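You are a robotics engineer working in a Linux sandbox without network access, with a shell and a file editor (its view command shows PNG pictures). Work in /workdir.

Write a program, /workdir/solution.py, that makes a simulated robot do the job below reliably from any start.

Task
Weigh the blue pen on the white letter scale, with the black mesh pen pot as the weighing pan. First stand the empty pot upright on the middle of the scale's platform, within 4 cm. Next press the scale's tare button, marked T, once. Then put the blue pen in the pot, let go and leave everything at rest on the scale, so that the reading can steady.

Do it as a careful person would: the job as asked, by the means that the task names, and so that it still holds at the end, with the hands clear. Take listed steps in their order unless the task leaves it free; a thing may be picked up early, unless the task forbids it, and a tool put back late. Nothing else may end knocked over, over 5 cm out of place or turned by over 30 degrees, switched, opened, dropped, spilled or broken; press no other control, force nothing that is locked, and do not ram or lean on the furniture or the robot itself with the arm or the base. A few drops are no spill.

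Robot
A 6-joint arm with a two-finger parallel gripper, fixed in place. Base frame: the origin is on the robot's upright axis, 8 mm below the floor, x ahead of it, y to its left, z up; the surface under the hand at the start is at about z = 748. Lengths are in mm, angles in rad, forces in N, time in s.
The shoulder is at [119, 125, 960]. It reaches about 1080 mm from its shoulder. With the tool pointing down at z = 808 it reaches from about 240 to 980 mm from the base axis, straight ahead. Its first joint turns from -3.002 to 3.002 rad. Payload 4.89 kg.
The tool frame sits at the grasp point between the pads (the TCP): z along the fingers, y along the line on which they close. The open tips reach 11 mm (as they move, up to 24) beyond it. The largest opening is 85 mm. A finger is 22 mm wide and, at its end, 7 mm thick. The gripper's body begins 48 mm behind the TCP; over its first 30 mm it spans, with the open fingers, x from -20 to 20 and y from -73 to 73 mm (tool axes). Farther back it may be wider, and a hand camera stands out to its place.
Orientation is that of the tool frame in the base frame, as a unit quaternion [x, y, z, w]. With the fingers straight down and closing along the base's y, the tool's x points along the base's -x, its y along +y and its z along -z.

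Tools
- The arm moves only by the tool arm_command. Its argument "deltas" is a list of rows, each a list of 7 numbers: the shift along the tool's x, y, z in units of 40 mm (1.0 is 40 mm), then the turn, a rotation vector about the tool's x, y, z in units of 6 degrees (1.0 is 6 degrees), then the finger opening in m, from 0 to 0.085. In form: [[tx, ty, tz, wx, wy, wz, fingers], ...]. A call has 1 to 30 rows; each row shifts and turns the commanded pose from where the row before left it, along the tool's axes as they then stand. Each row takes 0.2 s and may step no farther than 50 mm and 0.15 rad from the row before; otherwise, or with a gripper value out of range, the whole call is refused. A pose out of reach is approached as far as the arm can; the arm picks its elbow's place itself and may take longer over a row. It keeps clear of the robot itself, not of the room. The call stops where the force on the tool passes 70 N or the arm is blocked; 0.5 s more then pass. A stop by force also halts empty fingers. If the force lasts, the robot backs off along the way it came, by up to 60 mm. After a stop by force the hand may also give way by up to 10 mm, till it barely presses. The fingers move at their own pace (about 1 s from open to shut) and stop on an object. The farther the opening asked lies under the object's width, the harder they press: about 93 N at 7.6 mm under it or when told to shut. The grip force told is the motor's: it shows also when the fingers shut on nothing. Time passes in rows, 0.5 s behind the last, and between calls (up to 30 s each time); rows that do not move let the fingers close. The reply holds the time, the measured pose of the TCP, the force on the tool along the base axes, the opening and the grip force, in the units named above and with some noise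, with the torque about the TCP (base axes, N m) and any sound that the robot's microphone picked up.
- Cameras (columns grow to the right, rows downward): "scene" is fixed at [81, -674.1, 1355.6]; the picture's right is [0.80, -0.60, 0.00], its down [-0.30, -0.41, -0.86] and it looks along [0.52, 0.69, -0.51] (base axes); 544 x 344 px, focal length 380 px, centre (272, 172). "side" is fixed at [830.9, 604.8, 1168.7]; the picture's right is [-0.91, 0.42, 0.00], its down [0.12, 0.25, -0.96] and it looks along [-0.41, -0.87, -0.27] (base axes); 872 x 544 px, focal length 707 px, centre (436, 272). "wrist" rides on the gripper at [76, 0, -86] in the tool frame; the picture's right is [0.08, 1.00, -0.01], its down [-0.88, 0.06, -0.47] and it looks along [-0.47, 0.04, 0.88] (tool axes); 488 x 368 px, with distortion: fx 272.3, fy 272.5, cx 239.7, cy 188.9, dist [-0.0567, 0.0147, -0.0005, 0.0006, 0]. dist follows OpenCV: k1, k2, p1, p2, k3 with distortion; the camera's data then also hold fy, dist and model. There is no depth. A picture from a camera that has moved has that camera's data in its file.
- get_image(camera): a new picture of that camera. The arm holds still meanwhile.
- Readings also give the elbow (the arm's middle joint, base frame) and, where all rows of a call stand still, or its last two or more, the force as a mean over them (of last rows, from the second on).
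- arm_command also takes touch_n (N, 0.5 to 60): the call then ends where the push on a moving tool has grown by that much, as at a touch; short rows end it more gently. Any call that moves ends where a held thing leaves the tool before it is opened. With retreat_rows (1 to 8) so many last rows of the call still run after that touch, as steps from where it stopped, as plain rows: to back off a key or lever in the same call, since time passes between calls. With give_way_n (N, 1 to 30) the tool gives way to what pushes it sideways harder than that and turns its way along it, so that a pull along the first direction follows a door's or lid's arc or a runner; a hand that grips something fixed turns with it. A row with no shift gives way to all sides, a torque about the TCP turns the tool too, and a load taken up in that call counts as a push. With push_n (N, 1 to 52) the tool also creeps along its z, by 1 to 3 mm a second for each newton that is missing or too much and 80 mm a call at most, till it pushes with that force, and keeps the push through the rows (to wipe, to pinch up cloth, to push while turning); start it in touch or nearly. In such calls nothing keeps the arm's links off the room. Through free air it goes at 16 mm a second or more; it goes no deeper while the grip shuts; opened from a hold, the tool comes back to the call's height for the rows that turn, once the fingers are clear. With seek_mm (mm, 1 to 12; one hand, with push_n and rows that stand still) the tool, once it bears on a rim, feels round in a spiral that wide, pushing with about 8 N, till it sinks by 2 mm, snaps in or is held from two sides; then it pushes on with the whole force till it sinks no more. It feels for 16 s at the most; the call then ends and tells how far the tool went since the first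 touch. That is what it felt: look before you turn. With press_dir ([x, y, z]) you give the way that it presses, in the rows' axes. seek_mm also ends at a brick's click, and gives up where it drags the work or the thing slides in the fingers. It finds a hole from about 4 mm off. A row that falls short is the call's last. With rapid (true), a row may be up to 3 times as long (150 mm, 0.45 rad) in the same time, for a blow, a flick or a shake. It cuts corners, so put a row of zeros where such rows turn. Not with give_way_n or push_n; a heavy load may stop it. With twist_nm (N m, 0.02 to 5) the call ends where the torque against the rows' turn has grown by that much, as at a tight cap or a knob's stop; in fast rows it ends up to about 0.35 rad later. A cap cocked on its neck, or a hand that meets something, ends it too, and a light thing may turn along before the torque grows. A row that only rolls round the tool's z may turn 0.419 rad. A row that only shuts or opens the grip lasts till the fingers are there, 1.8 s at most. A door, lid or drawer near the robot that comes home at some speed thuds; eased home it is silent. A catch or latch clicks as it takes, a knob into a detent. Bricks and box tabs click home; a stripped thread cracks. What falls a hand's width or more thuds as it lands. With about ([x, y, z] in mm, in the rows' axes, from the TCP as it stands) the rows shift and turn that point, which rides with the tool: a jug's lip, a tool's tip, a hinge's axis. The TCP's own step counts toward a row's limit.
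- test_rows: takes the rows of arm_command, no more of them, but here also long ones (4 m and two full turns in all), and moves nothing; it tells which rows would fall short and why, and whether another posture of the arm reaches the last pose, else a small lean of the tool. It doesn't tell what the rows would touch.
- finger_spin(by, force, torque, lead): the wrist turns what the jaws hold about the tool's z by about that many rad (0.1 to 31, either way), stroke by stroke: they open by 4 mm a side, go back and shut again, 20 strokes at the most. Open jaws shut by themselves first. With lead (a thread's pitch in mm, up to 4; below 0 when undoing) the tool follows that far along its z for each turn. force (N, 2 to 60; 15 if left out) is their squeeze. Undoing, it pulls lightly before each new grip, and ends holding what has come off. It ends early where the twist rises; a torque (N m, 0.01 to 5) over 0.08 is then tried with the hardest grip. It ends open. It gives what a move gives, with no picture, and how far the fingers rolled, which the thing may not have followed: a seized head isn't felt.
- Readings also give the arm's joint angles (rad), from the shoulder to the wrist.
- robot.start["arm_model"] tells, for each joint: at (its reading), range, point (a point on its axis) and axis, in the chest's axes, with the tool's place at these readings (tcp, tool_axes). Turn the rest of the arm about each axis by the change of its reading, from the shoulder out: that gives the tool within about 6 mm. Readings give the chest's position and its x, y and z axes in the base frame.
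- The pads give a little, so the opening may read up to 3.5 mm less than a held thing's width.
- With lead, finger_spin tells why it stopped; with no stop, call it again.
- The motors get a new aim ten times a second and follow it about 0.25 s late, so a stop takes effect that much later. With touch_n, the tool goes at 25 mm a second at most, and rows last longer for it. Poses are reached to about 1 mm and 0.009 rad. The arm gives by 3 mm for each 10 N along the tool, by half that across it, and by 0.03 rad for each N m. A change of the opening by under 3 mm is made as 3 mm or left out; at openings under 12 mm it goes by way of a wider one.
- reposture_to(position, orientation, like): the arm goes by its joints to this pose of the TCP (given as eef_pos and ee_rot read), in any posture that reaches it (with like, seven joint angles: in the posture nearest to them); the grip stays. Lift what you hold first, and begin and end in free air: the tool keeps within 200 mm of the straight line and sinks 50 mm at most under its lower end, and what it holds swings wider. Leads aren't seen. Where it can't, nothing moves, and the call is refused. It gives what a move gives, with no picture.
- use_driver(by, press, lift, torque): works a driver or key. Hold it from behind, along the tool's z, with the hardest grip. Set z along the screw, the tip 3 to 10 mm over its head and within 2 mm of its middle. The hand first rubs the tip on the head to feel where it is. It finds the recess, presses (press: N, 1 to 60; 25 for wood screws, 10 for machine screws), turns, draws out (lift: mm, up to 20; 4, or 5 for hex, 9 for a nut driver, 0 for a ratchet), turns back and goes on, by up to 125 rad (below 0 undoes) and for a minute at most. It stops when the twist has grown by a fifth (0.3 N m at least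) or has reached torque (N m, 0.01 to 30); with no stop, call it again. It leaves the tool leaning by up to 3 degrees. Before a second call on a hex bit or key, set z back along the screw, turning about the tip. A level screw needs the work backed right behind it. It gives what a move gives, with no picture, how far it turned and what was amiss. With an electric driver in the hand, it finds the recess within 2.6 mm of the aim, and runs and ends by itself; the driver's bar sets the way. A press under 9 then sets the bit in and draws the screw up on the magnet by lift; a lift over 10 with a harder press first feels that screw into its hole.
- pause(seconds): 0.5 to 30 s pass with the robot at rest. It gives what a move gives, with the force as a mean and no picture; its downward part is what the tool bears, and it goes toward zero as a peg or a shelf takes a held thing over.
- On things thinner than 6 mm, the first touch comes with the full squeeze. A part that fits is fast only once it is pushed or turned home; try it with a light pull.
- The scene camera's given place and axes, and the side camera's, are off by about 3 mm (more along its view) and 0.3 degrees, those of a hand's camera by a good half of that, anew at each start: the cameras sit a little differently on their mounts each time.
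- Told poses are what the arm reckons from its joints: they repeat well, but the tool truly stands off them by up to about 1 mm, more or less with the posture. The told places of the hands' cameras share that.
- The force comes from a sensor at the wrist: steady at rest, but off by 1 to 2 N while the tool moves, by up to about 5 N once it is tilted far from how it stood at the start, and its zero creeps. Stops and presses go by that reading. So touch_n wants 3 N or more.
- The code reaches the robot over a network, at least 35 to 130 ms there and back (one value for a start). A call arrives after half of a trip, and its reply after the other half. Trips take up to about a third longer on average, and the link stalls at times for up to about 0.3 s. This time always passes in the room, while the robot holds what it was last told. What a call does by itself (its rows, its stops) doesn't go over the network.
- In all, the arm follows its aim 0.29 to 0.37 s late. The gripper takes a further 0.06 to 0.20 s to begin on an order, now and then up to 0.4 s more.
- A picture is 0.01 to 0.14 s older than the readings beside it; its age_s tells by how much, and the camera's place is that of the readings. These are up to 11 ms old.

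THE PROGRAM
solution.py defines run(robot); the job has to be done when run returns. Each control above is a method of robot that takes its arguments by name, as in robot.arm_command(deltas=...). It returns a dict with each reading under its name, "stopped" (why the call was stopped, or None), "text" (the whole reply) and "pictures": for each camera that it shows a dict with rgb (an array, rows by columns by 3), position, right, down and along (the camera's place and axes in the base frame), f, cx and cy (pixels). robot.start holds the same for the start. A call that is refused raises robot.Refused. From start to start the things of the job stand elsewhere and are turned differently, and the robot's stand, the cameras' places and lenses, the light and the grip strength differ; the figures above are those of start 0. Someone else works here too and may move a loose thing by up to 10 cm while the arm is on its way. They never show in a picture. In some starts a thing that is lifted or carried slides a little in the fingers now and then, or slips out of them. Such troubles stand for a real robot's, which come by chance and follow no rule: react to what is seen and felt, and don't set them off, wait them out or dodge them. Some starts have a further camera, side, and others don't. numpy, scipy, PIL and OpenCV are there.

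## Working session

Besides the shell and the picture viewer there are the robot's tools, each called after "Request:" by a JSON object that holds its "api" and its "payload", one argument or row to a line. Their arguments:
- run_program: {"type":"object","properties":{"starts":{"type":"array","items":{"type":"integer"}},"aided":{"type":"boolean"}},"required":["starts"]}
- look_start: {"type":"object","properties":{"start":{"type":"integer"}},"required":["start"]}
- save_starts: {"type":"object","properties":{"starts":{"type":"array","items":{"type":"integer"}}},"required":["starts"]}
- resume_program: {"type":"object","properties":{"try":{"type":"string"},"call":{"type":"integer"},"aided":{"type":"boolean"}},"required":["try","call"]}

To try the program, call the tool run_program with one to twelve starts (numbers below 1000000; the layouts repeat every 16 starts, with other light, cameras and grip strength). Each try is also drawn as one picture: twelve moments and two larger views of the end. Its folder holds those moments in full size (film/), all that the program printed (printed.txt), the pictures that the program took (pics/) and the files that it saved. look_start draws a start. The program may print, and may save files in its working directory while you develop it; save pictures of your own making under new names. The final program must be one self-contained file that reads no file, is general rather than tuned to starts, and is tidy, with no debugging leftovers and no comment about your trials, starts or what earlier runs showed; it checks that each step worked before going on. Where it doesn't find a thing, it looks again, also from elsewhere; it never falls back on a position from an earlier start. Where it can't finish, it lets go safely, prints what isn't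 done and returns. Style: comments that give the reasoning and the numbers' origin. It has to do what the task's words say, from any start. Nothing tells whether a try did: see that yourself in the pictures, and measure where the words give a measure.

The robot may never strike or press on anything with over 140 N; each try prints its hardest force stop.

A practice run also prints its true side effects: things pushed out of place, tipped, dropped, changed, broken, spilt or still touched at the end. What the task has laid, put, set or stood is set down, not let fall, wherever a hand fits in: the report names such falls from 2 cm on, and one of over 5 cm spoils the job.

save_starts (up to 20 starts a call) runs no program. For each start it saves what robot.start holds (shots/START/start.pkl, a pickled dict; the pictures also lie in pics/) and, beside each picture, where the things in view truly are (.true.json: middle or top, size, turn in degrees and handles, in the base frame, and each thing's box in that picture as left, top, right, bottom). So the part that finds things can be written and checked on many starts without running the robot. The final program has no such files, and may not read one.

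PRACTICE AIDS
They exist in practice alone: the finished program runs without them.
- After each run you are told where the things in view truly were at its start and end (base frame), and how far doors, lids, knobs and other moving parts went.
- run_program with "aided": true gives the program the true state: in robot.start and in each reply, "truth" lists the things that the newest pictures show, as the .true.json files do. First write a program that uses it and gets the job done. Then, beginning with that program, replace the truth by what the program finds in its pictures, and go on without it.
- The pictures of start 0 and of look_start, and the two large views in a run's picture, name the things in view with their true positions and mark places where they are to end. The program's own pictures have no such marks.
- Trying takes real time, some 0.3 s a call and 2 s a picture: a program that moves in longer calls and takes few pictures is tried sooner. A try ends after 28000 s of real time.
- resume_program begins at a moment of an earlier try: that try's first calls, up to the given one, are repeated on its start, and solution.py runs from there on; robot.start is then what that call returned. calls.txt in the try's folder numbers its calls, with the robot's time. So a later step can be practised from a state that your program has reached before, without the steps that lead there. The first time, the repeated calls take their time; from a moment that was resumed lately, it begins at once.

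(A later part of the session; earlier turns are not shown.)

View /tmp/a.png

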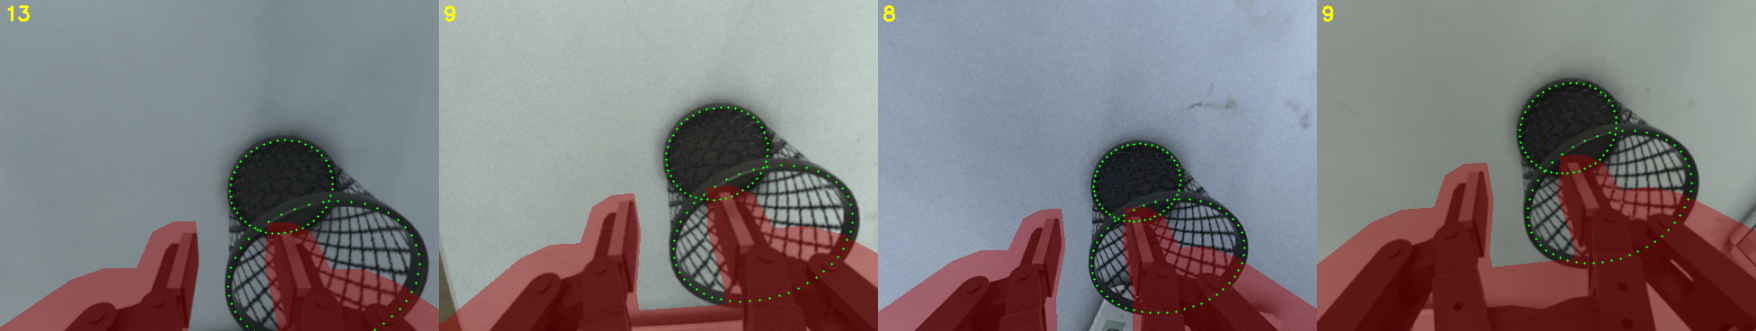

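```bash
cd /workdir && cat part_head.py part_vision.py
```

```text
"""Weigh the blue pen on the letter scale, with the mesh pen pot as the pan.

The pot is taken by its wall and stood on the platform, the tare button is pressed with
the shut fingers, and the pen is taken near one end, turned upright and lowered to the
pot's floor. Things are found by fitting models of their edges to the pictures, and are
looked at again just before each contact, since they may have been moved or have slid.
Lengths are in mm, angles in rad, forces in N; places are in the base frame.
"""
from collections import namedtuple
from contextlib import suppress
from dataclasses import dataclass, replace
from itertools import chain, product

import cv2
import numpy as np
from scipy import ndimage
from scipy.spatial.transform import Rotation

X, Y, UP = np.eye(3)


# ---------------------------------------------------------------- geometry

def unit(v):
    return v / (np.linalg.norm(v, axis=-1, keepdims=True) + 1e-12)


def level(heading):
    """The horizontal unit vector of a heading."""
    return np.array([np.cos(heading), np.sin(heading), 0.0])


def heading_of(v):
    return np.arctan2(v[1], v[0])


def angle_between(a, b):
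    return np.arccos(np.clip(unit(a) @ unit(b), -1, 1))


def apart(a, b):
    """The distance as seen from above."""
    return np.linalg.norm((a - b)[..., :2], axis=-1)


def at_height(point, z):
    return np.array([point[0], point[1], z])


def rotation(vector):
    return Rotation.from_rotvec(vector).as_matrix()


def frame_along(direction):
    """Axes (columns) with x along the direction and y level."""
    x, y = unit(direction), unit(np.cross(UP, direction))
    return np.column_stack([x, y, np.cross(x, y)])


def turn_onto(a, b):
    """The smallest rotation that takes direction a to direction b."""
    return rotation(unit(np.cross(a, b)) * angle_between(a, b))


def crossing(eyes, targets):
    """The point nearest to the lines from the eyes to the targets, and the worst miss."""
    across = [np.eye(3) - np.outer(d, d) for d in unit(np.subtract(targets, eyes))]
    point = np.linalg.lstsq(sum(across), sum(a @ e for a, e in zip(across, eyes)), rcond=None)[0]
    return point, max(np.linalg.norm(a @ (point - e)) for a, e in zip(across, eyes))


def tip_reach(opening):
    """How far the tips stand beyond the TCP: on an arc from 24 mm shut to 11 mm open."""
    return 24 - 13 * (opening / 85) ** 2.5


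# ---------------------------------------------------------------- pictures

LIGHT, GREEN, BLUE = range(3)


class Picture:
    """A picture that is read at places in the room.

    Its layers are brightness over the picture's median and two logarithmic colour ratios,
    so a step across an edge depends little on the exposure or the colour cast.
    """

    def __init__(self, data, hand_boxes=()):
        self.eye = np.array(data["position"], float)
        self.axes = np.array([data["right"], data["down"], data["along"]], float)
        self.focal = np.array([data["f"], data.get("fy", data["f"])])
        self.centre = np.array([data["cx"], data["cy"]]) - 0.5  # to the middles of pixels
        self.distortion = data.get("dist", np.zeros(5))
        # The blur and the offset keep the grain of dark parts from passing for colour.
        rgb = cv2.GaussianBlur(np.asarray(data["rgb"], np.float32), (0, 0), 0.7)
        red, green, blue = np.log(rgb + 12).transpose(2, 0, 1)
        hand = np.zeros(rgb.shape[:2], np.uint8)
        for corners in hand_boxes:
            cv2.fillConvexPoly(hand, cv2.convexHull(self.pixels(corners).astype(np.int32)), 1)
        hidden = cv2.dilate(hand, np.ones((7, 7), np.uint8)) > 0
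        grey = rgb.mean(axis=2)
        self.layers = np.dstack([grey / np.median(grey[~hidden]), green - (red + blue) / 2,
                                 blue - (red + green) / 2])
        self.layers[hidden] = np.nan

    def pixels(self, points):
        """OpenCV's lens model; its polynomial is held constant far outside the picture."""
        local = (points - self.eye) @ self.axes.T
        depth = np.maximum(local[..., 2], 1.0)
        x, y = local[..., 0] / depth, local[..., 1] / depth
        k1, k2, p1, p2, k3 = self.distortion
        r2 = np.minimum(x * x + y * y, 2.0)
        radial = 1 + r2 * (k1 + r2 * (k2 + r2 * k3))
        bent = np.stack([x * radial + 2 * p1 * x * y + p2 * (r2 + 2 * x * x),
                         y * radial + 2 * p2 * x * y + p1 * (r2 + 2 * y * y)], axis=-1)
        return bent * self.focal + self.centre

    def read(self, points, layer):
        """The layer at a table of points; NaN outside the picture or behind the hand."""
        return cv2.remap(np.ascontiguousarray(self.layers[..., layer]),
                         self.pixels(points).astype(np.float32), None, cv2.INTER_LINEAR,
                         borderMode=cv2.BORDER_CONSTANT, borderValue=np.nan)


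# ---------------------------------------------------------------- models of the things

# A line is a table of (point, tangent, outward direction). The visible edge lies `radius`
# beside it, as the outline of a wire does. Across the edge, the inside (looked at no
# deeper than `depth`) exceeds the outside by about `step` in `layer`. In a true find, the
# edge's match (1 at best) reaches `least`.
Edge = namedtuple("Edge", "line radius depth layer step least")

# A search begins at patches that stand out in `layer` by `sign`, of about `radius`. It
# tries each patch as each of the `spots` on the thing, with so many `headings`.
Patch = namedtuple("Patch", "layer sign radius spots headings")
Shape = namedtuple("Shape", "name patch edges")


def circle(centre, radius, count, outward=1):
    angles = np.linspace(0, 2 * np.pi, count, endpoint=False)
    return np.array([(centre + radius * level(a), level(a + np.pi / 2), outward * level(a))
                     for a in angles])


def stroke(middle, along, length, outward, count):
    return np.array([(middle + s * along, along, outward)
                     for s in np.linspace(-length / 2, length / 2, count)])


def rectangle(centre, length, width, corner, count):
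    """The four straight sides, without `corner` at each of their ends."""
    return np.vstack([stroke(centre + sign * out * span / 2, along, side - 2 * corner,
                             sign * out, count)
                      for out, span, along, side in ((X, length, Y, width), (Y, width, X, length))
                      for sign in (1, -1)])


def flanks(begin, end, count):
    return np.vstack([stroke((begin + end) / 2 * X, X, end - begin, side, count)
                      for side in (Y, -Y)])


def seam(x, outward):
    """A line across the pen's upper side."""
    return stroke(np.array([x, 0, 4.5]), Y, 4, outward * X, 3)


# The measures are those of the things at size 1, read off rectified pictures. The size,
# and the proportions of pot and scale, are fitted.
# Scale: origin in the middle of its top, x towards the display. The platform is the part
# of the top behind the display.
SCALE_LENGTH, SCALE_WIDTH, SCALE_HEIGHT = 226, 175, 18.5
PLATFORM = np.array([-18.0, 0, 0])
DISPLAY = np.array([89.0, 0, 0])
BUTTON = np.array([89.0, 57, 2.4])
SCALE = Shape("scale", Patch(LIGHT, -1, 9, [BUTTON], 120), [
    Edge(rectangle(np.zeros(3), SCALE_LENGTH, SCALE_WIDTH, 22, 14), 0, 9, LIGHT, 0.25, 0.45),
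    Edge(rectangle(DISPLAY, 25, 62, 4, 6), 0, 5, GREEN, 0.07, -1),
    Edge(rectangle(DISPLAY, 25, 62, 4, 6), 0, 5, LIGHT, -0.25, -1),
    Edge(circle(BUTTON, 9.2, 14), 0, 3, LIGHT, -0.6, 0.4)])
BUTTON_ALONE = SCALE._replace(edges=SCALE.edges[-1:])

# Pot: origin in the middle of its foot, z along its axis.
POT_RADIUS, POT_HEIGHT, POT_FLOOR = 40.5, 101, 6
POT_SPOTS = list(product(range(-24, 25, 4), range(-24, 25, 4), [4]))
POT = Shape("pot", Patch(LIGHT, -1, 30, POT_SPOTS, 1), [
    Edge(circle(99 * UP, POT_RADIUS, 48), 2.3, 2.3, LIGHT, -0.6, 0.3),
    Edge(circle(99 * UP, POT_RADIUS, 48, -1), 2.3, 2.3, LIGHT, -0.6, 0.1),
    Edge(circle(5.5 * UP, 39.5, 48), 3.5, 9, LIGHT, -0.6, 0.35)])

# Pen: origin in its middle, x towards the tip. The blue barrel runs from -65 to 21 with a
# steel ring at -11.5, the black grip on to 56; the steel ends hardly show on the desk.
PEN_LENGTH, PEN_RADIUS = 146, 5
PEN = Shape("pen", Patch(BLUE, 1, 14, [s * X for s in range(-52, 9, 10)], 60), [
    Edge(flanks(-60, 18, 16), PEN_RADIUS, 5, BLUE, 0.45, 0.35),
    Edge(flanks(24, 53, 8), PEN_RADIUS, 5, LIGHT, -0.6, 0.1),
    Edge(np.vstack([seam(-65, -1), seam(21, 1)]), 0, 9, BLUE, 0.45, 0.25),
    Edge(seam(56, 1), 0, 9, LIGHT, -0.6, -1),
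    Edge(np.vstack([seam(-11.5, 1), seam(-11.5, -1)]), 1.3, 1.3, BLUE, -0.6, -1)])


@dataclass(frozen=True)
class Thing:
    """A shape in the room, with its size along each of its own axes.

    The fields may have one more leading axis, to hold many guesses at once.
    """
    shape: Shape
    origin: np.ndarray
    axes: np.ndarray
    size: np.ndarray

    def point(self, local):
        return self.origin + (local * self.size) @ self.axes.T

    def tilt(self):
        return angle_between(self.axes[:, 2], UP)

    def pick(self, index):
        return Thing(self.shape, self.origin[index], self.axes[index], self.size[index])


def edge_matches(guesses, picture, slack):
    """How well each edge (rows) of each guess (columns) shows in the picture.

    The layer is compared a little to either side of the edge: 1.2 pixels or 1 mm, about
    the blur, and `slack` more while the guesses are still rough.
    """
    to_room = guesses.axes.transpose(0, 2, 1)
    size = guesses.size[:, None]
    matches = []
    for edge in guesses.shape.edges:
        points = guesses.origin[:, None] + (edge.line[:, 0] * size) @ to_room
        rays = points - picture.eye
        across = unit(np.cross(edge.line[:, 1] @ to_room, rays))
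        across *= np.sign((across * (edge.line[:, 2] @ to_room)).sum(-1, keepdims=True))
        pixel = np.linalg.norm(rays, axis=-1, keepdims=True) / picture.focal[0]
        reach = np.maximum(1.2 * pixel, 1.0) + slack
        outline = points + across * edge.radius * size[..., 1:2]
        step = (picture.read(outline - across * np.minimum(reach, edge.depth), edge.layer)
                - picture.read(outline + across * reach, edge.layer))
        share = np.isfinite(step).mean(axis=1)
        # An edge that is nearly all hidden must not score by a few lucky points.
        matches.append(np.nan_to_num(np.tanh(step / edge.step)).mean(axis=1)
                       / np.maximum(share, 0.35))
    return np.array(matches)


def matches_of(thing, picture):
    return edge_matches(thing.pick(np.newaxis), picture, 0.5)[:, 0]


def support(thing, picture):
    """The sum of the thing's edge matches, or 0 where one of its edges is missing."""
    matches = matches_of(thing, picture)
    complete = all(m >= edge.least for m, edge in zip(matches, thing.shape.edges))
    return matches.sum() if complete else 0.0


def best_of(things, picture):
    """The best supported of the things, or None if none is."""
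    best = max(things, key=lambda thing: support(thing, picture), default=None)
    return best if best and support(best, picture) else None


def fit(thing, pictures, shift, turn=(0, 0, 0), size=0.0, stretch=(0, 0, 0), pivot=0 * X,
        slack=2.5):
    """Move the thing to where its edges match best (by the cross-entropy method).

    The arguments tell how far off it may be, along its own axes and about them at the pivot;
    0 holds a value fixed. A weak pull towards the given pose settles what the pictures
    leave open.
    """
    spread = np.array([*shift, *turn, size, *stretch], float)

    def varied(steps):
        steps = steps * spread
        axes = thing.axes @ rotation(steps[:, 3:6])
        origin = thing.point(pivot) + steps[:, :3] @ thing.axes.T - axes @ (pivot * thing.size)
        return Thing(thing.shape, origin, axes, thing.size * np.exp(steps[:, 6:7] + steps[:, 7:]))

    random = np.random.default_rng(0)
    mean, covariance = np.zeros(10), np.eye(10)
    for fading in np.clip(np.linspace(1, -0.4, 14), 0, 1):
        steps = random.multivariate_normal(mean, covariance, 300)
        guesses = varied(steps)
        score = np.mean([edge_matches(guesses, p, slack * fading).sum(axis=0)
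                         for p in pictures], axis=0)
        score -= 0.01 * (steps[:, spread > 0] ** 2).sum(axis=1)
        best = steps[np.argsort(score)[-30:]]
        # The spread is taken about the old mean, so it stays wide while the mean travels.
        covariance = (best - mean).T @ (best - mean) / len(best) + 1e-4 * np.eye(10)
        mean = best.mean(axis=0)
    return varied(mean[None]).pick(0)


def patches(picture, patch, z):
    """The places at height z within the arm's reach that look most like the patch."""
    cell = 3
    x, y = np.mgrid[200:1020:cell, -850:850:cell]
    places = np.dstack([x, y, np.full(x.shape, z)])
    values = patch.sign * picture.read(places, patch.layer)
    seen = np.isfinite(values)
    total, weight = (cv2.GaussianBlur(a, (0, 0), 0.5 * patch.radius / cell)
                     for a in (np.nan_to_num(values), seen.astype(np.float32)))
    smooth = np.where(seen, total / (weight + 1e-6), -np.inf)
    # It has to beat three quarters of a ring round it: the desk beside a red thing is
    # greener than its mean surroundings, but not than most of them.
    ring = np.round(circle(0 * X, 2.3 * patch.radius / cell, 12)[:, 0, :2]).astype(int)
    around = np.sort([np.roll(smooth, offset, (0, 1)) for offset in ring], axis=0)[8]
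    excess = np.subtract(smooth, around, out=np.zeros_like(smooth),
                         where=seen & np.isfinite(around))
    peaks = (excess == ndimage.maximum_filter(excess, 17)) & (excess > 0.005)
    return places[peaks][np.argsort(-excess[peaks])[:20]]


def find(shape, picture, z, size=None):
    """Search one picture for the shape, resting level with its origin at height z.

    A wrong height only scales a flat thing about the camera, so where the size isn't known
    yet, a wide range of sizes covers a rough height as well.
    """
    known = size is not None
    sizes = [size] if known else [np.full(3, s) for s in np.geomspace(0.76, 1.18, 7)]
    turns = rotation(np.outer(np.arange(shape.patch.headings), UP)
                     * 2 * np.pi / shape.patch.headings)
    axes, sizes, spots = map(np.array, zip(*product(turns, sizes, shape.patch.spots)))
    offsets = np.einsum("nij,nj->ni", axes, spots * sizes)
    rough = []
    for place in patches(picture, shape.patch, z + spots[0, 2]):
        origins = place - offsets
        origins[:, 2] = z
        guesses = Thing(shape, origins, axes, sizes)
        scores = edge_matches(guesses, picture, 3.0).sum(axis=0)
        rough.append((scores.max(), guesses.pick(scores.argmax())))
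    rough.sort(key=lambda pair: -pair[0])
    fitted = [fit(thing, [picture], (4, 4, 0), (0, 0, 0.05), 0 if known else 0.04,
                  (0, 0, 0.04 if shape is POT and not known else 0)) for _, thing in rough[:2]]
    return best_of(fitted, picture)


def find_again(thing, picture):
    """The resting thing as it is now, near its last place or else anywhere in the picture."""
    near = fit(thing, [picture], 3 * np.hypot(*thing.axes[:2]),
               (0, 0, 0 if thing.shape is POT else 0.03))
    if support(near, picture):
        return near
    return find(thing.shape, picture, thing.origin[2], thing.size)


def find_tipped_pot(picture, z, size):
    """Search one picture for the pot leaning on an edge or lying on its side at height z."""
    frames = np.array([rotation(tilt * level(heading)) for tilt in (0.22, 0.42, np.pi / 2)
                       for heading in np.arange(0, 2 * np.pi, 0.13 / np.sin(tilt))])
    axes, shifts = map(np.array, zip(*product(frames, product(*[range(-36, 37, 6)] * 2, [0]))))
    middle = POT_HEIGHT / 2 * size[2]
    heights = z + 43 * size[0] * np.hypot(*axes[:, :2, 2].T) + middle * axes[:, 2, 2]
    fitted = []
    for place in patches(picture, POT.patch, z + middle)[:4]:
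        origins = at_height(place, 0) + shifts + np.outer(heights, UP) - middle * axes[:, :, 2]
        guesses = Thing(POT, origins, axes, np.tile(size, (len(axes), 1)))
        scores = edge_matches(guesses, picture, 3.0).sum(axis=0)
        fitted += [fit(guesses.pick(index), [picture], (3, 3, 3), (0.06, 0.06, 0), pivot=50 * UP)
                   for index in np.argsort(-scores)[:2]]
    return best_of(fitted, picture)


def find_pen_in_pot(size, pot, pictures):
    """Whether a pen stands in the pot, with either end on the floor, leaning any way."""
    origins, frames = [], []
    for heading, lean, aside, end in product(np.radians(range(0, 360, 8)), (0.3, 0.47, 0.63),
                                             range(-24, 25, 6), (1, -1)):
        rising = np.cos(lean) * UP + np.sin(lean) * level(heading)
        rest = pot.point(POT_HEIGHT * UP) + pot.size[0] * (
            np.sqrt((POT_RADIUS - PEN_RADIUS) ** 2 - aside ** 2) * level(heading)
            + aside * level(heading + np.pi / 2))
        inside = (POT_HEIGHT - POT_FLOOR) * pot.size[2] / np.cos(lean)
        origins.append(rest + rising * (PEN_LENGTH / 2 * size[0] - inside))
        frames.append(frame_along(end * rising))
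    guesses = Thing(PEN, np.array(origins), np.array(frames), np.tile(size, (len(frames), 1)))
    scores = sum(edge_matches(guesses, p, 3.0)[[0, 2]].sum(axis=0) for p in pictures)
    pen = fit(guesses.pick(scores.argmax()), pictures, (4, 3, 3), (0, 0.05, 0.05))
    # Only the blue barrel counts, and less than on the desk: the mesh hides part of it.
    return all(matches_of(pen, p)[0] > 0.2 for p in pictures)


def reading_width(scale, picture):
    """How wide the text on the display is at size 1, or None where it can't be made out.

    The text is centred. "0 g" is 31 mm wide, and each further digit adds 10 mm.
    """
    x, y = np.mgrid[-9:9.1:0.5, -28.5:28.6:0.5]
    light = picture.read(scale.point(DISPLAY + np.dstack([x, y, 0 * x])), LIGHT)
    ink = 1 - light.min(axis=0) / np.percentile(light, 80)
    if not ink.max() > 0.2:  # hidden (NaN), blank or washed out
        return None
    return np.ptp(y[0][ink > 0.55 * ink.max()])


def hand_boxes(place, axes, opening):
    """The corners of boxes round the pads, their links and the palm, to mask them out."""
    inner, tip = opening / 2, tip_reach(opening)
    boxes = [list(product((-20, 20), (-73, 73), (-80, -48)))]
    for side in (1, -1):
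        pad = [*product((-12, 12), (inner, inner + 9), (tip + 1,)),
               *product((-12, 12), (inner, inner + 17), (tip - 8, tip - 38))]
        link = [*product((-16, 16), (inner, inner + 27), (tip - 36,)),
                *product((-20, 20), (inner, inner + 33), (tip - 46,)),
                *product((-20, 20), (min(inner, 12), 75), (-62,))]
        boxes += [np.array(pad) * (1, side, 1), np.array(link) * (1, side, 1)]
    return [place + np.array(box) @ axes.T for box in boxes]
```

```bash
cd /workdir && cat part_job.py
```

```text
# ---------------------------------------------------------------- the arm

ROLL_LIMIT = 2.88  # the last joint may go to 2.97 either way


class Setback(Exception):
    """An attempt went wrong, but the step may be tried again."""


class Unfinished(Exception):
    """The job can't be taken any further."""


def attitude(heading, lean=0.0):
    """Tool axes with the camera's side towards the heading and the fingers pointing down,
    or by `lean` towards the heading."""
    x = np.cos(lean) * level(heading) + np.sin(lean) * UP
    z = np.sin(lean) * level(heading) - np.cos(lean) * UP
    return np.column_stack([x, np.cross(z, x), z])


def homeward(place):
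    """The heading from a place to the robot; with it the wrist is near its range's middle."""
    return heading_of(-place)


class Arm:
    """Straight moves in the base frame, the grip and the cameras."""

    def __init__(self, robot):
        self.robot = robot
        self.opening = 85.0
        self.note(robot.start)
        pictures = robot.start["pictures"]
        self.fixed_cameras = [name for name in pictures if name != "wrist"]
        wrist = pictures["wrist"]
        self.eye = self.axes.T @ (wrist["position"] - self.place)
        # The fingers fill the picture's lower part, so things are centred 7 degrees higher.
        self.gaze = self.axes.T @ unit(wrist["along"] - 0.12 * np.asarray(wrist["down"]))
        # From the model: the first joint's axis, how far behind the TCP the last two axes
        # meet, and how far that point lies beside the plane in which the arm swings.
        model = robot.start["arm_model"]
        points, tcp = np.array(model["point"]), np.array(model["tcp"])
        self.turret = points[0]
        self.hand_length = (tcp - points[-2]) @ model["axis"][-1]
        self.side_offset = (points[-1] - points[0]) @ model["axis"][1]

    def roll_at(self, place, axes):
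        """The last joint's angle at a pose."""
        wrist = place - self.hand_length * axes[:, 2] - self.turret
        swing = heading_of(wrist) - np.arcsin(min(self.side_offset / np.hypot(*wrist[:2]), 1))
        return -heading_of(np.cross(level(swing + np.pi / 2), axes[:, 2]) @ axes)

    def within_roll(self, place, axes, limit=ROLL_LIMIT):
        """The axes, turned about the vertical as far as the last joint's range demands."""
        roll = self.roll_at(place, axes)
        return rotation((roll - np.clip(roll, -limit, limit)) * UP) @ axes

    def note(self, reply):
        self.place = np.array(reply["eef_pos"], float)
        self.axes = Rotation.from_quat(reply["ee_rot"]).as_matrix()
        self.gap = reply["finger_gap"]
        self.roll = reply["joint angles"][-1]
        return reply["stopped"]

    def send(self, rows, **options):
        """Run the rows, 30 a call; gives the reason if they were stopped."""
        deltas = [[*map(float, row), self.opening / 1000] for row in rows]
        for first in range(0, len(deltas), 30):
            stopped = self.note(self.robot.arm_command(deltas=deltas[first:first + 30], **options))
            if stopped:
                return stopped
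        return None

    def move(self, place, axes=None, step=45.0):
        """Go to a pose through free air, easing in and out so as not to jerk a held thing."""
        axes = self.axes if axes is None else axes
        unwind = self.roll - self.roll_at(place, axes)
        if abs(unwind) > 2.4:  # the short way round may lead past the last joint's end
            self.glide((self.place + place) / 2, rotation(unwind / 2 * UP) @ self.axes, step)
        self.glide(place, axes, step)

    def glide(self, place, axes, step):
        shift = self.axes.T @ (place - self.place)
        turn = Rotation.from_matrix(self.axes.T @ axes).as_rotvec()
        # The middle row of a cosine ramp is pi/2 times the mean; a row may turn 0.15 rad.
        count = 1 + int(np.pi / 2 * max(np.linalg.norm(shift) / step, np.linalg.norm(turn) / 0.145))
        done = (1 - np.cos(np.linspace(0, np.pi, count + 1))) / 2
        stopped = self.send([*(rotation(-turn * before) @ shift * part / 40),
                             *(turn * part / np.radians(6))]
                            for before, part in zip(done, np.diff(done)))
        if stopped:
            raise Setback(f"a move was {stopped.split(';')[0]}")
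        if np.linalg.norm(place - self.place) > 15:
            raise Setback("the arm fell short of its aim")

    def slow_rows(self, place, step):
        shift = self.axes.T @ (place - self.place)
        count = 1 + int(np.linalg.norm(shift) / step)
        return [[*(shift / count / 40), 0, 0, 0]] * count

    def feel(self, place, step, force):
        """Go towards a place till the push has grown by `force`; tells whether it stopped.

        Stops come 0.3 s late, so rows of about 1 mm are used where a touch is expected.
        """
        return bool(self.send(self.slow_rows(place, step), touch_n=force))

    def press(self, place, force):
        """Like feel, but draw back 30 mm in the same call, so that a key gets one clean stroke."""
        rows = self.slow_rows(place, np.linalg.norm(place - self.place) / 20)
        return bool(self.send(rows + [[0, 0, -0.25, 0, 0, 0]] * 3, touch_n=force, retreat_rows=3))

    def grip(self, opening):
        if opening != self.opening:
            self.opening = opening
            self.send([np.zeros(6)])

    def wait(self, seconds):
        self.note(self.robot.pause(seconds=seconds))

    def look(self, camera="wrist"):
        # A picture is older than the camera's told place, so the hand comes to rest first.
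        boxes = ()
        if camera == "wrist":
            self.wait(0.5)
            boxes = hand_boxes(self.place, self.axes, max(self.gap, 0))
        return Picture(self.robot.get_image(camera=camera)["pictures"][camera], boxes)


# ---------------------------------------------------------------- the job

ROUGH_TOP = 730      # desk-top things are about this high; it only scales the first search
CRUISE = 215         # TCP over the desk: the tips clear scale, pot and an upright pen (175)
ATTEMPTS = 6
POT_OPENING = 40     # 17 mm of room on each side of the pot's wall
POT_CLEARANCE = 12   # the carried pot's foot over the scale: low, so that it can't fall far
PEN_OPENING = 28     # 7 mm of room on each side of barrel and clip, and slim beside neighbours
PEN_SPOT = 44        # from the pen's middle: still on barrel or grip, and over the rim in the pot
# The pen is taken with the hand leaning one way and put down with it leaning 50 degrees the
# other way, which leaves it 15 degrees off upright. With more lean at the desk, only the
# pads' corners would reach the pen.
PEN_LEAN, PEN_SLANT = np.radians(25), np.radians(15)
PEN_PINCH = np.array([-6.0, 0, 21.5])  # tool frame: the pen's axis, pad corners 1 mm over the desk
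# Boxes (tool x, y, z) round pads, links, palm, body and its side box, and the camera.
HAND_PARTS = [((-11, 11), (-29, 29), (-14, 24)), ((-20, 20), (-47, 47), (-32, -14)),
              ((-20, 20), (-68, 68), (-80, -32)), ((-63, 38), (-38, 38), (-140, -75)),
              ((60, 105), (-20, 20), (-115, -70))]
HAND_POINTS = np.array([point for part in HAND_PARTS
                        for point in product(*(np.linspace(*span, 7) for span in part))])

# The thing in the tool frame, its spot between the pads, and the pose at which it was taken.
Hold = namedtuple("Hold", "thing spot place axes")


class Job:
    def __init__(self, robot):
        self.arm = Arm(robot)
        self.search_height = self.arm.place[2]
        self.desk = ROUGH_TOP + 40  # on the high side till it is measured
        self.scale = self.pot = self.pen = None
        self.hold = None
        self.failed_ends = []

    # ---- getting about and looking

    def rise(self):
        if self.arm.place[2] < self.desk + CRUISE - 5:
            self.arm.move(at_height(self.arm.place, self.desk + CRUISE))

    def travel(self, place, axes):
        """Go to a pose over the top of the things on the desk."""
        self.rise()
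        self.arm.move(at_height(place, max(place[2], self.desk + CRUISE)), axes)
        if place[2] < self.desk + CRUISE - 1:
            self.arm.move(place, axes)

    def view(self, point, offset=(0, 0, 0), side=None):
        """A hand picture of the point from cruising height, by default from the robot's side.

        The offset is in tool axes. Far out, where tall things stand along the back of a desk,
        the hand leans so that the wrist stays nearer to the robot.
        """
        lean = np.clip((np.hypot(*point[:2]) - 780) / 300, 0, 0.4)
        axes = attitude(homeward(point), -lean) if side is None else attitude(side)
        axes = self.arm.within_roll(point, axes, 2.6)
        eye, gaze = axes @ self.arm.eye, axes @ self.arm.gaze
        drop = point[2] - (self.desk + CRUISE + eye[2])
        self.rise()
        self.arm.grip(85)
        self.travel(point - gaze * drop / gaze[2] - eye + axes @ offset, axes)
        return self.arm.look()

    def look_around(self):
        """Fresh pictures: from every camera, from two arcs over the desk, and behind the pot."""
        for camera in ["wrist", *self.arm.fixed_cameras]:
            yield self.arm.look(camera)
        for radius, bearing in ((560, -0.3), (560, 0.3), (400, 0.3), (400, -0.5), (560, -0.8)):
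            place = at_height(radius * level(bearing), self.search_height)
            self.travel(place, attitude(homeward(place)))
            self.arm.grip(85)
            for camera in ["wrist", *self.arm.fixed_cameras]:
                yield self.arm.look(camera)
        if self.pot:
            for turn in (1.8, -1.8):
                yield self.view(self.pot.origin, (0, 0, -60), homeward(self.pot.origin) + turn)

    def triangulate(self, sighting):
        """The true place and size of a flat thing, from three sides.

        Gives None where the views disagree: it was a false find, or was moved meanwhile.
        """
        side = None
        if self.pot and apart(sighting.origin, self.pot.origin) < 150:  # keep the pot out of the way
            side = heading_of(sighting.origin - self.pot.origin)
        pictures, finds = [], [sighting]
        for offset in ((35, 0, -25), (0, 70, 0), (0, -70, 0)):
            pictures.append(self.view(finds[-1].origin, offset, side))
            finds.append(find(sighting.shape, pictures[-1], sighting.origin[2]))
            if not finds[-1]:
                return None
        eyes = [picture.eye for picture in pictures]
        (back, miss_back), (front, miss_front) = (
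            crossing(eyes, [thing.point(x * X) for thing in finds[1:]]) for x in (-50, 50))
        size = np.linalg.norm(front - back) / 100
        if max(miss_back, miss_front) > 4 or not 0.75 < size < 1.2:
            return None
        if sighting.shape is SCALE:
            thing = Thing(SCALE, (back + front) / 2, finds[-1].axes, np.full(3, size))
            thing = fit(thing, pictures, (2, 2, 2), (0, 0, 0.01), 0.01, (0.02, 0.02, 0))
        else:
            thing = Thing(PEN, (back + front) / 2, frame_along(front - back), np.full(3, size))
            thing = fit(thing, pictures, (2, 2, 3), (0, 0.03, 0.02), 0.02)
        return thing if all(support(thing, picture) for picture in pictures) else None

    def locate(self, shape, z):
        for picture in self.look_around():
            sighting = find(shape, picture, z)
            thing = sighting and self.triangulate(sighting)
            if thing:
                return thing
        raise Setback(f"the {shape.name} is nowhere to be seen")

    def locate_scale(self):
        self.scale = self.locate(SCALE, ROUGH_TOP)
        self.desk = self.scale.point(-SCALE_HEIGHT * UP)[2]

    def update_scale(self, picture):
        """Follow the scale if it was moved; where the hand can't see it, ask the other cameras."""
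        seen = find_again(self.scale, picture)
        if seen:
            self.scale = seen
            return
        for camera in self.arm.fixed_cameras:
            seen = find(SCALE, self.arm.look(camera), self.scale.origin[2], self.scale.size)
            if seen:
                # These cameras err by up to 12 mm, so only a larger change is believed.
                if apart(seen.origin, self.scale.origin) > 15:
                    self.scale = seen
                return

    def sight_pot(self, picture):
        """The pot in this picture: on the scale, on the desk, or tipped after a slip."""
        size = self.pot.size if self.pot else None
        finds = [find(POT, picture, z, size) for z in (self.desk, self.scale.origin[2])]
        if finds[1]:
            local = (finds[1].origin - self.scale.origin) @ self.scale.axes / self.scale.size
            if abs(local[0]) > SCALE_LENGTH / 2 or abs(local[1]) > SCALE_WIDTH / 2:
                finds.pop()
        if self.pot and not any(finds):
            return find_tipped_pot(picture, self.desk, size)
        return best_of(filter(None, finds), picture)

    def measure_pot(self, sighting):
        """Look at the pot from two sides; gives the pictures if they agree on its pose."""
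        pictures = [self.view(sighting.point(50 * UP), (10, y, 0)) for y in (40, -40)]
        pot = self.sight_pot(pictures[1]) or self.sight_pot(pictures[0])
        if not pot:
            return None
        if not self.pot:
            pot = fit(pot, pictures, (2, 2, 2), size=0.02, stretch=(0, 0, 0.03))
        tipped = fit(pot, pictures, (3, 3, 6), (0.08, 0.08, 0), pivot=50 * UP)
        # Propped on the scale's edge it leans 13 degrees or more; the fit errs by 2.
        if tipped.tilt() > np.radians(6):
            pot = tipped
        else:
            pot = fit(replace(tipped, axes=np.eye(3)), pictures, (2, 2, 2))
        if not all(support(pot, picture) for picture in pictures):
            return None
        self.pot = pot
        return pictures

    def locate_pot(self):
        """Measure the pot, searching for it unless it is near where it last was."""
        last = [self.pot] if self.pot else []
        for sighting in chain(last, map(self.sight_pot, self.look_around())):
            pictures = sighting and self.measure_pot(sighting)
            if pictures:
                return pictures
        raise Setback("the pot is nowhere to be seen")

    def close_in(self, thing, grasp, opening, distance):
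        """Stop short of the thing's grasp, and correct the aim by a picture from there."""
        place, axes = grasp(thing)
        self.arm.grip(opening)
        self.travel(place - distance * axes[:, 2], axes)
        seen = find_again(thing, self.arm.look())
        if not seen or apart(grasp(seen)[0], place) > 12:
            raise Setback(f"the {thing.shape.name} is no longer where it was")
        self.arm.move(grasp(seen)[0] - distance * axes[:, 2], axes)
        return seen

    # ---- holding things

    def in_tool_frame(self, thing):
        arm = self.arm
        return replace(thing, origin=(thing.origin - arm.place) @ arm.axes,
< truncated lines 318-358 >
...urn picture

    def tcp_for(self, spot, target, axes):
        """Where the TCP has to be for a spot of the held thing to lie on the target."""
        return target - axes @ self.hold.thing.point(spot)

    def release(self):
        """Open the fingers and draw them out along their own length."""
        arm = self.arm
        self.hold = None
        arm.grip(max(arm.opening, PEN_OPENING))
        if arm.place[2] < self.desk + CRUISE - 5:
            arm.move(arm.place - 45 * arm.axes[:, 2], step=15)

    def let_go(self):
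        """Put back what is still held, free the fingers and lift the hand clear."""
        if self.holding():
            above = self.hold.place + 40 * UP
            self.arm.move(at_height(self.arm.place, self.desk + CRUISE + 60))
            self.arm.move(at_height(above, self.arm.place[2]), self.hold.axes)
            self.arm.move(above)
            self.arm.feel(self.hold.place, 2, 4)
        self.release()
        self.rise()

    def persist(self, step):
        """Try a step again after a setback: once with what is held, then from a new grasp."""
        kept = False
        for _ in range(ATTEMPTS):
            try:
                return step()
            except Setback as setback:
                reason = str(setback)
                print(f"Setback: {reason}.")
            kept = self.holding() and not kept
            if not kept:
                with suppress(Setback):
                    self.let_go()
        raise Unfinished(reason)

    # ---- step 1: the pot

    def pot_centred(self, tolerance):
        return (apart(self.pot.origin, self.scale.point(PLATFORM)) < tolerance
                and self.pot.tilt() < np.radians(6))

    def pot_spot(self, pot):
        """Where the rim is taken: on the robot's side, which keeps the hand off whatever stands
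        behind; on a lying pot, at half height on the side away from the scale."""
        side = level(homeward(pot.origin))
        if pot.tilt() > np.pi / 4:
            side = np.cross(UP, pot.axes[:, 2])
            side *= np.copysign(1, side @ (self.pot.origin - self.scale.origin))
        return (POT_RADIUS - 1) * unit(at_height(side @ pot.axes, 0)) + POT_HEIGHT * UP

    def pot_grasp(self, pot):
        """One finger inside and one outside, since the pot is as wide as the jaws open."""
        spot = self.pot_spot(pot)
        if pot.tilt() > np.pi / 4:
            # Into a lying pot's mouth at 45 degrees: a quarter turn then stands it up.
            axes = attitude(heading_of(-pot.axes[:, 2]), np.pi / 4)
            axes = self.arm.within_roll(pot.point(spot), axes)
            return pot.point(spot) - 4 * axes[:, 2], axes
        # With the TCP 7 mm under the rim, 31 of the pads' 37 mm lie on the wall.
        y, z = pot.axes @ unit(at_height(-spot, 0)), -pot.axes[:, 2]
        return pot.point(spot) + 7 * z, np.column_stack([np.cross(y, z), y, z])

    def pick_pot(self):
        pot = self.close_in(self.pot, self.pot_grasp, POT_OPENING, 55)
        if self.arm.feel(self.pot_grasp(pot)[0], 5, 5):
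            raise Setback("the fingers met something over the pot")
        self.take(pot, self.pot_spot(pot), UP, (2, 14))

    def lift_pot(self):
        """Hold the pot level, with its foot just higher than the scale."""
        arm, pot = self.arm, self.in_hand()
        foot = at_height(pot.origin, self.scale.origin[2] + POT_CLEARANCE)
        axes = turn_onto(pot.axes[:, 2], UP) @ arm.axes
        if pot.tilt() > np.radians(8):  # its foot needs room to swing
            arm.move(arm.place + (20 + 70 * np.sin(pot.tilt())) * UP, step=15)
            if pot.tilt() > np.pi / 4:  # the hand will lean: turn its wrist to the robot's side
                axes = rotation((heading_of(foot) - heading_of(axes[:, 2])) * UP) @ axes
            arm.move(arm.place, axes)
            foot = at_height(self.in_hand().origin, foot[2])
        elif pot.tilt() < np.radians(3):  # no more than the fit's own error
            axes = arm.axes
        arm.move(self.tcp_for(0 * UP, foot, axes), axes, 15)

    def set_pot_down(self):
        """Carry the pot over the platform in short stages, looking at its seat in the fingers
        and at the scale after each, and lower it till the platform bears it."""
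        arm = self.arm
        self.lift_pot()
        for _ in range(10):
            self.update_scale(self.check_hold((2, 2, 4), (0.04, 0.04, 0)))
            self.pot, goal = self.in_hand(), self.scale.point(PLATFORM) + POT_CLEARANCE * UP
            way = apart(self.pot.origin, goal)
            if self.pot.tilt() > np.radians(4) or self.pot.origin[2] < goal[2] - 4:
                self.lift_pot()
            elif way < 5:
                break
            stage = goal + at_height(self.pot.origin - goal, 0) * max(1 - 110 / max(way, 1), 0)
            arm.move(self.tcp_for(0 * UP, stage, arm.axes), step=25)
        below = self.in_hand().origin[2] - self.scale.origin[2]
        landed = arm.feel(arm.place - (below + 12) * UP, 1.5, 3)
        self.pot = self.in_hand()
        if not landed:
            raise Setback("the pot did not meet the platform")
        self.release()

    def stand_pot(self, tolerance=20):
        """Get the pot to the platform's middle. Half of the 40 mm allowed leaves room for
        errors, and for the hand at the button."""
        if not self.hold:
            self.locate_pot()
        if self.hold or not self.pot_centred(tolerance):
            if not self.hold:
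                self.pick_pot()
            self.set_pot_down()
            self.locate_pot()
        self.update_scale(self.view(self.scale.origin))
        if not self.pot_centred(tolerance):
            raise Setback("the pot is not upright on the middle of the platform")

    # ---- step 2: the tare button

    def read_display(self):
        """The width of the reading, from another side where the display can't be made out."""
        for offset in ((0, 0, 20), (30, 70, 20), (30, -70, 20), (90, 0, 20)):
            picture = self.view(self.scale.point(DISPLAY), offset)
            self.update_scale(picture)
            width = reading_width(self.scale, picture)
            if width:
                return width
        return None

    def button_press(self, scale):
        """The shut tips on the button, with the camera on the side away from the pot."""
        return scale.point(BUTTON) + tip_reach(0) * UP, attitude(heading_of(scale.axes[:, 0]))

    def reach_button(self):
        """Bring the shut tips to 8 mm over the button; gives the TCP's place at the touch."""
        arm = self.arm
        self.update_scale(self.view(self.scale.point(DISPLAY)))
        self.scale = self.close_in(self.scale, self.button_press, 0, 50)
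        picture = arm.look()
        button = fit(replace(self.scale, shape=BUTTON_ALONE), [picture], (2, 2, 0), slack=1.5)
        if not support(button, picture):
            raise Setback("the tare button is not under the fingers")
        place = self.button_press(button)[0]
        if arm.feel(place + 8 * UP, 5, 5):
            raise Setback("the hand met something over the tare button")
        return place

    def tare(self):
        """Press once; press again, harder, only if the reading shows that it did not take."""
        arm = self.arm
        before = self.persist(self.read_display)
        for force in (10, 25, 50):
            place = self.persist(self.reach_button)
            # The button travels 2 mm, the arm yields 0.3 mm a newton, and 7 mm are to spare.
            pressed = arm.press(place - (9 + 0.3 * force) * UP, force)
            for _ in range(3):  # the display takes a moment to steady
                arm.wait(2)
                after = self.persist(self.read_display)
                if after and (after < 36 or before and after < before - 5):
                    return
            if pressed and not after:
                print("The display can't be read; the tare press is confirmed by touch only.")
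                return
        raise Unfinished("the reading did not go to zero")

    # ---- step 3: the pen

    def pen_grasp(self, pen, end):
        """The grasp that leaves this end free: 1 for the tip, -1 for the clicker.

        Where the wrist can't roll quite far enough, the jaws turn the pen the rest of the way.
        """
        spot = pen.point(-end * PEN_SPOT * X)
        axes = self.arm.within_roll(spot, attitude(heading_of(end * pen.axes[:, 0]), PEN_LEAN))
        return spot - axes @ PEN_PINCH, axes

    def pen_grasp_cost(self, end, picture):
        """How awkward the grasp is, in rad of wrist roll; infinite where the pot is in the way."""
        place, axes = self.pen_grasp(self.pen, end)
        hand, mouth = place + HAND_POINTS @ axes.T, self.pot.point(POT_HEIGHT * UP)
        room = np.maximum(apart(hand, mouth) - POT_RADIUS * self.pot.size[0],
                          hand[:, 2] - mouth[2]).min()
        if room < 4:
            return np.inf
        # Where the fingers land the ground should be plain: no pencil, no edge of the scale.
        x, y = np.meshgrid(np.arange(-12, 13, 2), np.r_[-25:-11:2, 13:27:2])
        ground = picture.read(self.pen.point(np.dstack([x - end * PEN_SPOT, y, 0 * x])), LIGHT)
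        ground = ground[np.isfinite(ground)]
        cluttered = ground.size > 0 and ground.min() < 0.7 * ground.max()
        # Tall things stand along the back of a desk, so the wrist should not lean far out.
        wrist = place - self.arm.hand_length * axes[:, 2]
        outreach = max(np.hypot(*wrist[:2]) - 780, 0) / 30
        return (abs(self.arm.roll_at(place, axes)) + outreach + 3 * cluttered + 3 * (room < 25)
                + 4 * self.failed_ends.count(end))

    def pick_pen(self):
        arm = self.arm
        self.pen = self.locate(PEN, self.desk + PEN_RADIUS)
        picture = arm.look()
        cost, end = min((self.pen_grasp_cost(end, picture), end) for end in (1, -1))
        if np.isinf(cost):
            raise Setback("there is no room for the hand at the pen")
        self.failed_ends.append(end)  # till this grasp has worked
        pen = self.close_in(self.pen, lambda seen: self.pen_grasp(seen, end), PEN_OPENING, 35)
        place = self.pen_grasp(pen, end)[0]
        # The desk's height is felt, since every millimetre of pad beside the pen counts.
        touched = arm.feel(place + 12 * UP, 4, 4) or arm.feel(place - 9 * UP, 1, 3)
        if arm.place[2] > place[2] + 5:
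            raise Setback("the fingers met something beside the pen")
        if touched:
            arm.move(arm.place + 0.8 * UP)
        self.take(pen, -end * PEN_SPOT * X, X, (6, 16))
        self.failed_ends.clear()
        # Clear of the desk's flat things, or of the pot where that is within the pen's sweep.
        near_pot = apart(arm.place, self.pot.origin) < 220
        arm.move(at_height(arm.place, self.desk + (170 if near_pot else 110)), step=30)

    def pen_over(self, point, foot):
        """The pose that holds the pen at its slant, its foot over the point and 25 mm higher
        than the pot's rim."""
        home = homeward(point)
        axes = attitude(home, PEN_LEAN + PEN_SLANT - np.pi / 2)
        slant = np.sin(PEN_SLANT) * level(home) - np.cos(PEN_SLANT) * UP
        # A pen that has swung in the fingers is made up for by 20 degrees at most: beyond
        # that it may be hanging loose, and would only follow the hand.
        direction = axes @ self.hold.thing.axes @ foot
        swing = min(angle_between(direction, slant), np.radians(20))
        axes = rotation(unit(np.cross(direction, slant)) * swing) @ axes
        target = at_height(point, self.pot.point(POT_HEIGHT * UP)[2] + 25)
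        return self.tcp_for(foot, target, axes), axes

    def stand_pen(self):
        """Lower the pen's free end to the pot's floor and let it lean on the far rim."""
        arm = self.arm
        foot = -unit(self.hold.spot) * PEN_LENGTH / 2
        # The pen is turned upright short of the pot, so that it can't sweep over the rim.
        way = apart(arm.place, self.pot.origin)
        place, axes = self.pen_over(self.pot.origin, foot)
        short = arm.place + (self.pot.origin - arm.place) * max(1 - 160 / max(way, 1), 0)
        arm.move(at_height(short, place[2]), axes)

        # Aim at the pot's mouth, till a fresh look at both pen and pot finds the foot over it.
        for _ in range(5):
            picture = self.check_hold((3, 1, 1.5), (0, 0.12, 0.02))
            self.pot = find_again(self.pot, picture) or self.pot
            if apart(self.in_hand().point(foot), self.pot.origin) < 8:
                break
            arm.move(*self.pen_over(self.pot.origin, foot), step=35)

        # With the foot this far off the middle, the shaft passes the rim as far off it.
        direction = unit(self.in_hand().axes @ foot)
        floor = self.pot.point(POT_FLOOR * UP) + at_height(direction, 0) * POT_HEIGHT / 2
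        place = self.tcp_for(foot, floor, arm.axes)
        if not arm.feel(place + 12 * UP, 5, 4):
            arm.feel(place - 6 * UP, 1, 3)
        # A pen that slid down on the way touches early, but one on the rim does so 90 mm early.
        if self.in_hand().point(foot)[2] > floor[2] + 35:
            raise Setback("the pen caught on the pot")
        self.release()

    def pen_in_pot(self):
        pictures = self.locate_pot()
        return find_pen_in_pot(self.pen.size, self.pot, pictures)

    def put_pen(self):
        if not self.hold:
            if self.pen and self.pen_in_pot():  # it may have slipped out into the pot
                return
            self.pick_pen()
        self.stand_pen()
        if not self.pen_in_pot():
            raise Setback("the pen is not to be seen in the pot")

    def stand_back(self):
        """Take the hand well away, and give the reading time to steady."""
        place = at_height(480 * level(heading_of(self.arm.place)), self.desk + CRUISE + 100)
        self.travel(place, attitude(homeward(place)))
        self.arm.wait(3)


def run(robot):
    job = Job(robot)
    steps = [("find the scale", lambda: job.persist(job.locate_scale)),
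             ("stand the pot on the scale", lambda: job.persist(job.stand_pot)),
             ("tare the scale", job.tare),
             ("put the pen in the pot", lambda: job.persist(job.put_pen)),
             ("see that the pot is still in place", lambda: job.persist(lambda: job.stand_pot(34))),
             ("take the hand clear", job.stand_back)]
    for index, (_, step) in enumerate(steps):
        try:
            step()
        except (Setback, Unfinished, robot.Refused) as reason:
            print(f"Not done: {', '.join(name for name, _ in steps[index:])} ({reason}).")
            try:
                job.let_go()
            except (Setback, robot.Refused) as hindrance:
                print(f"The hand could not be lifted clear ({hindrance}).")
            return
    print("Done: the pen rests in the pot on the tared scale.")
```

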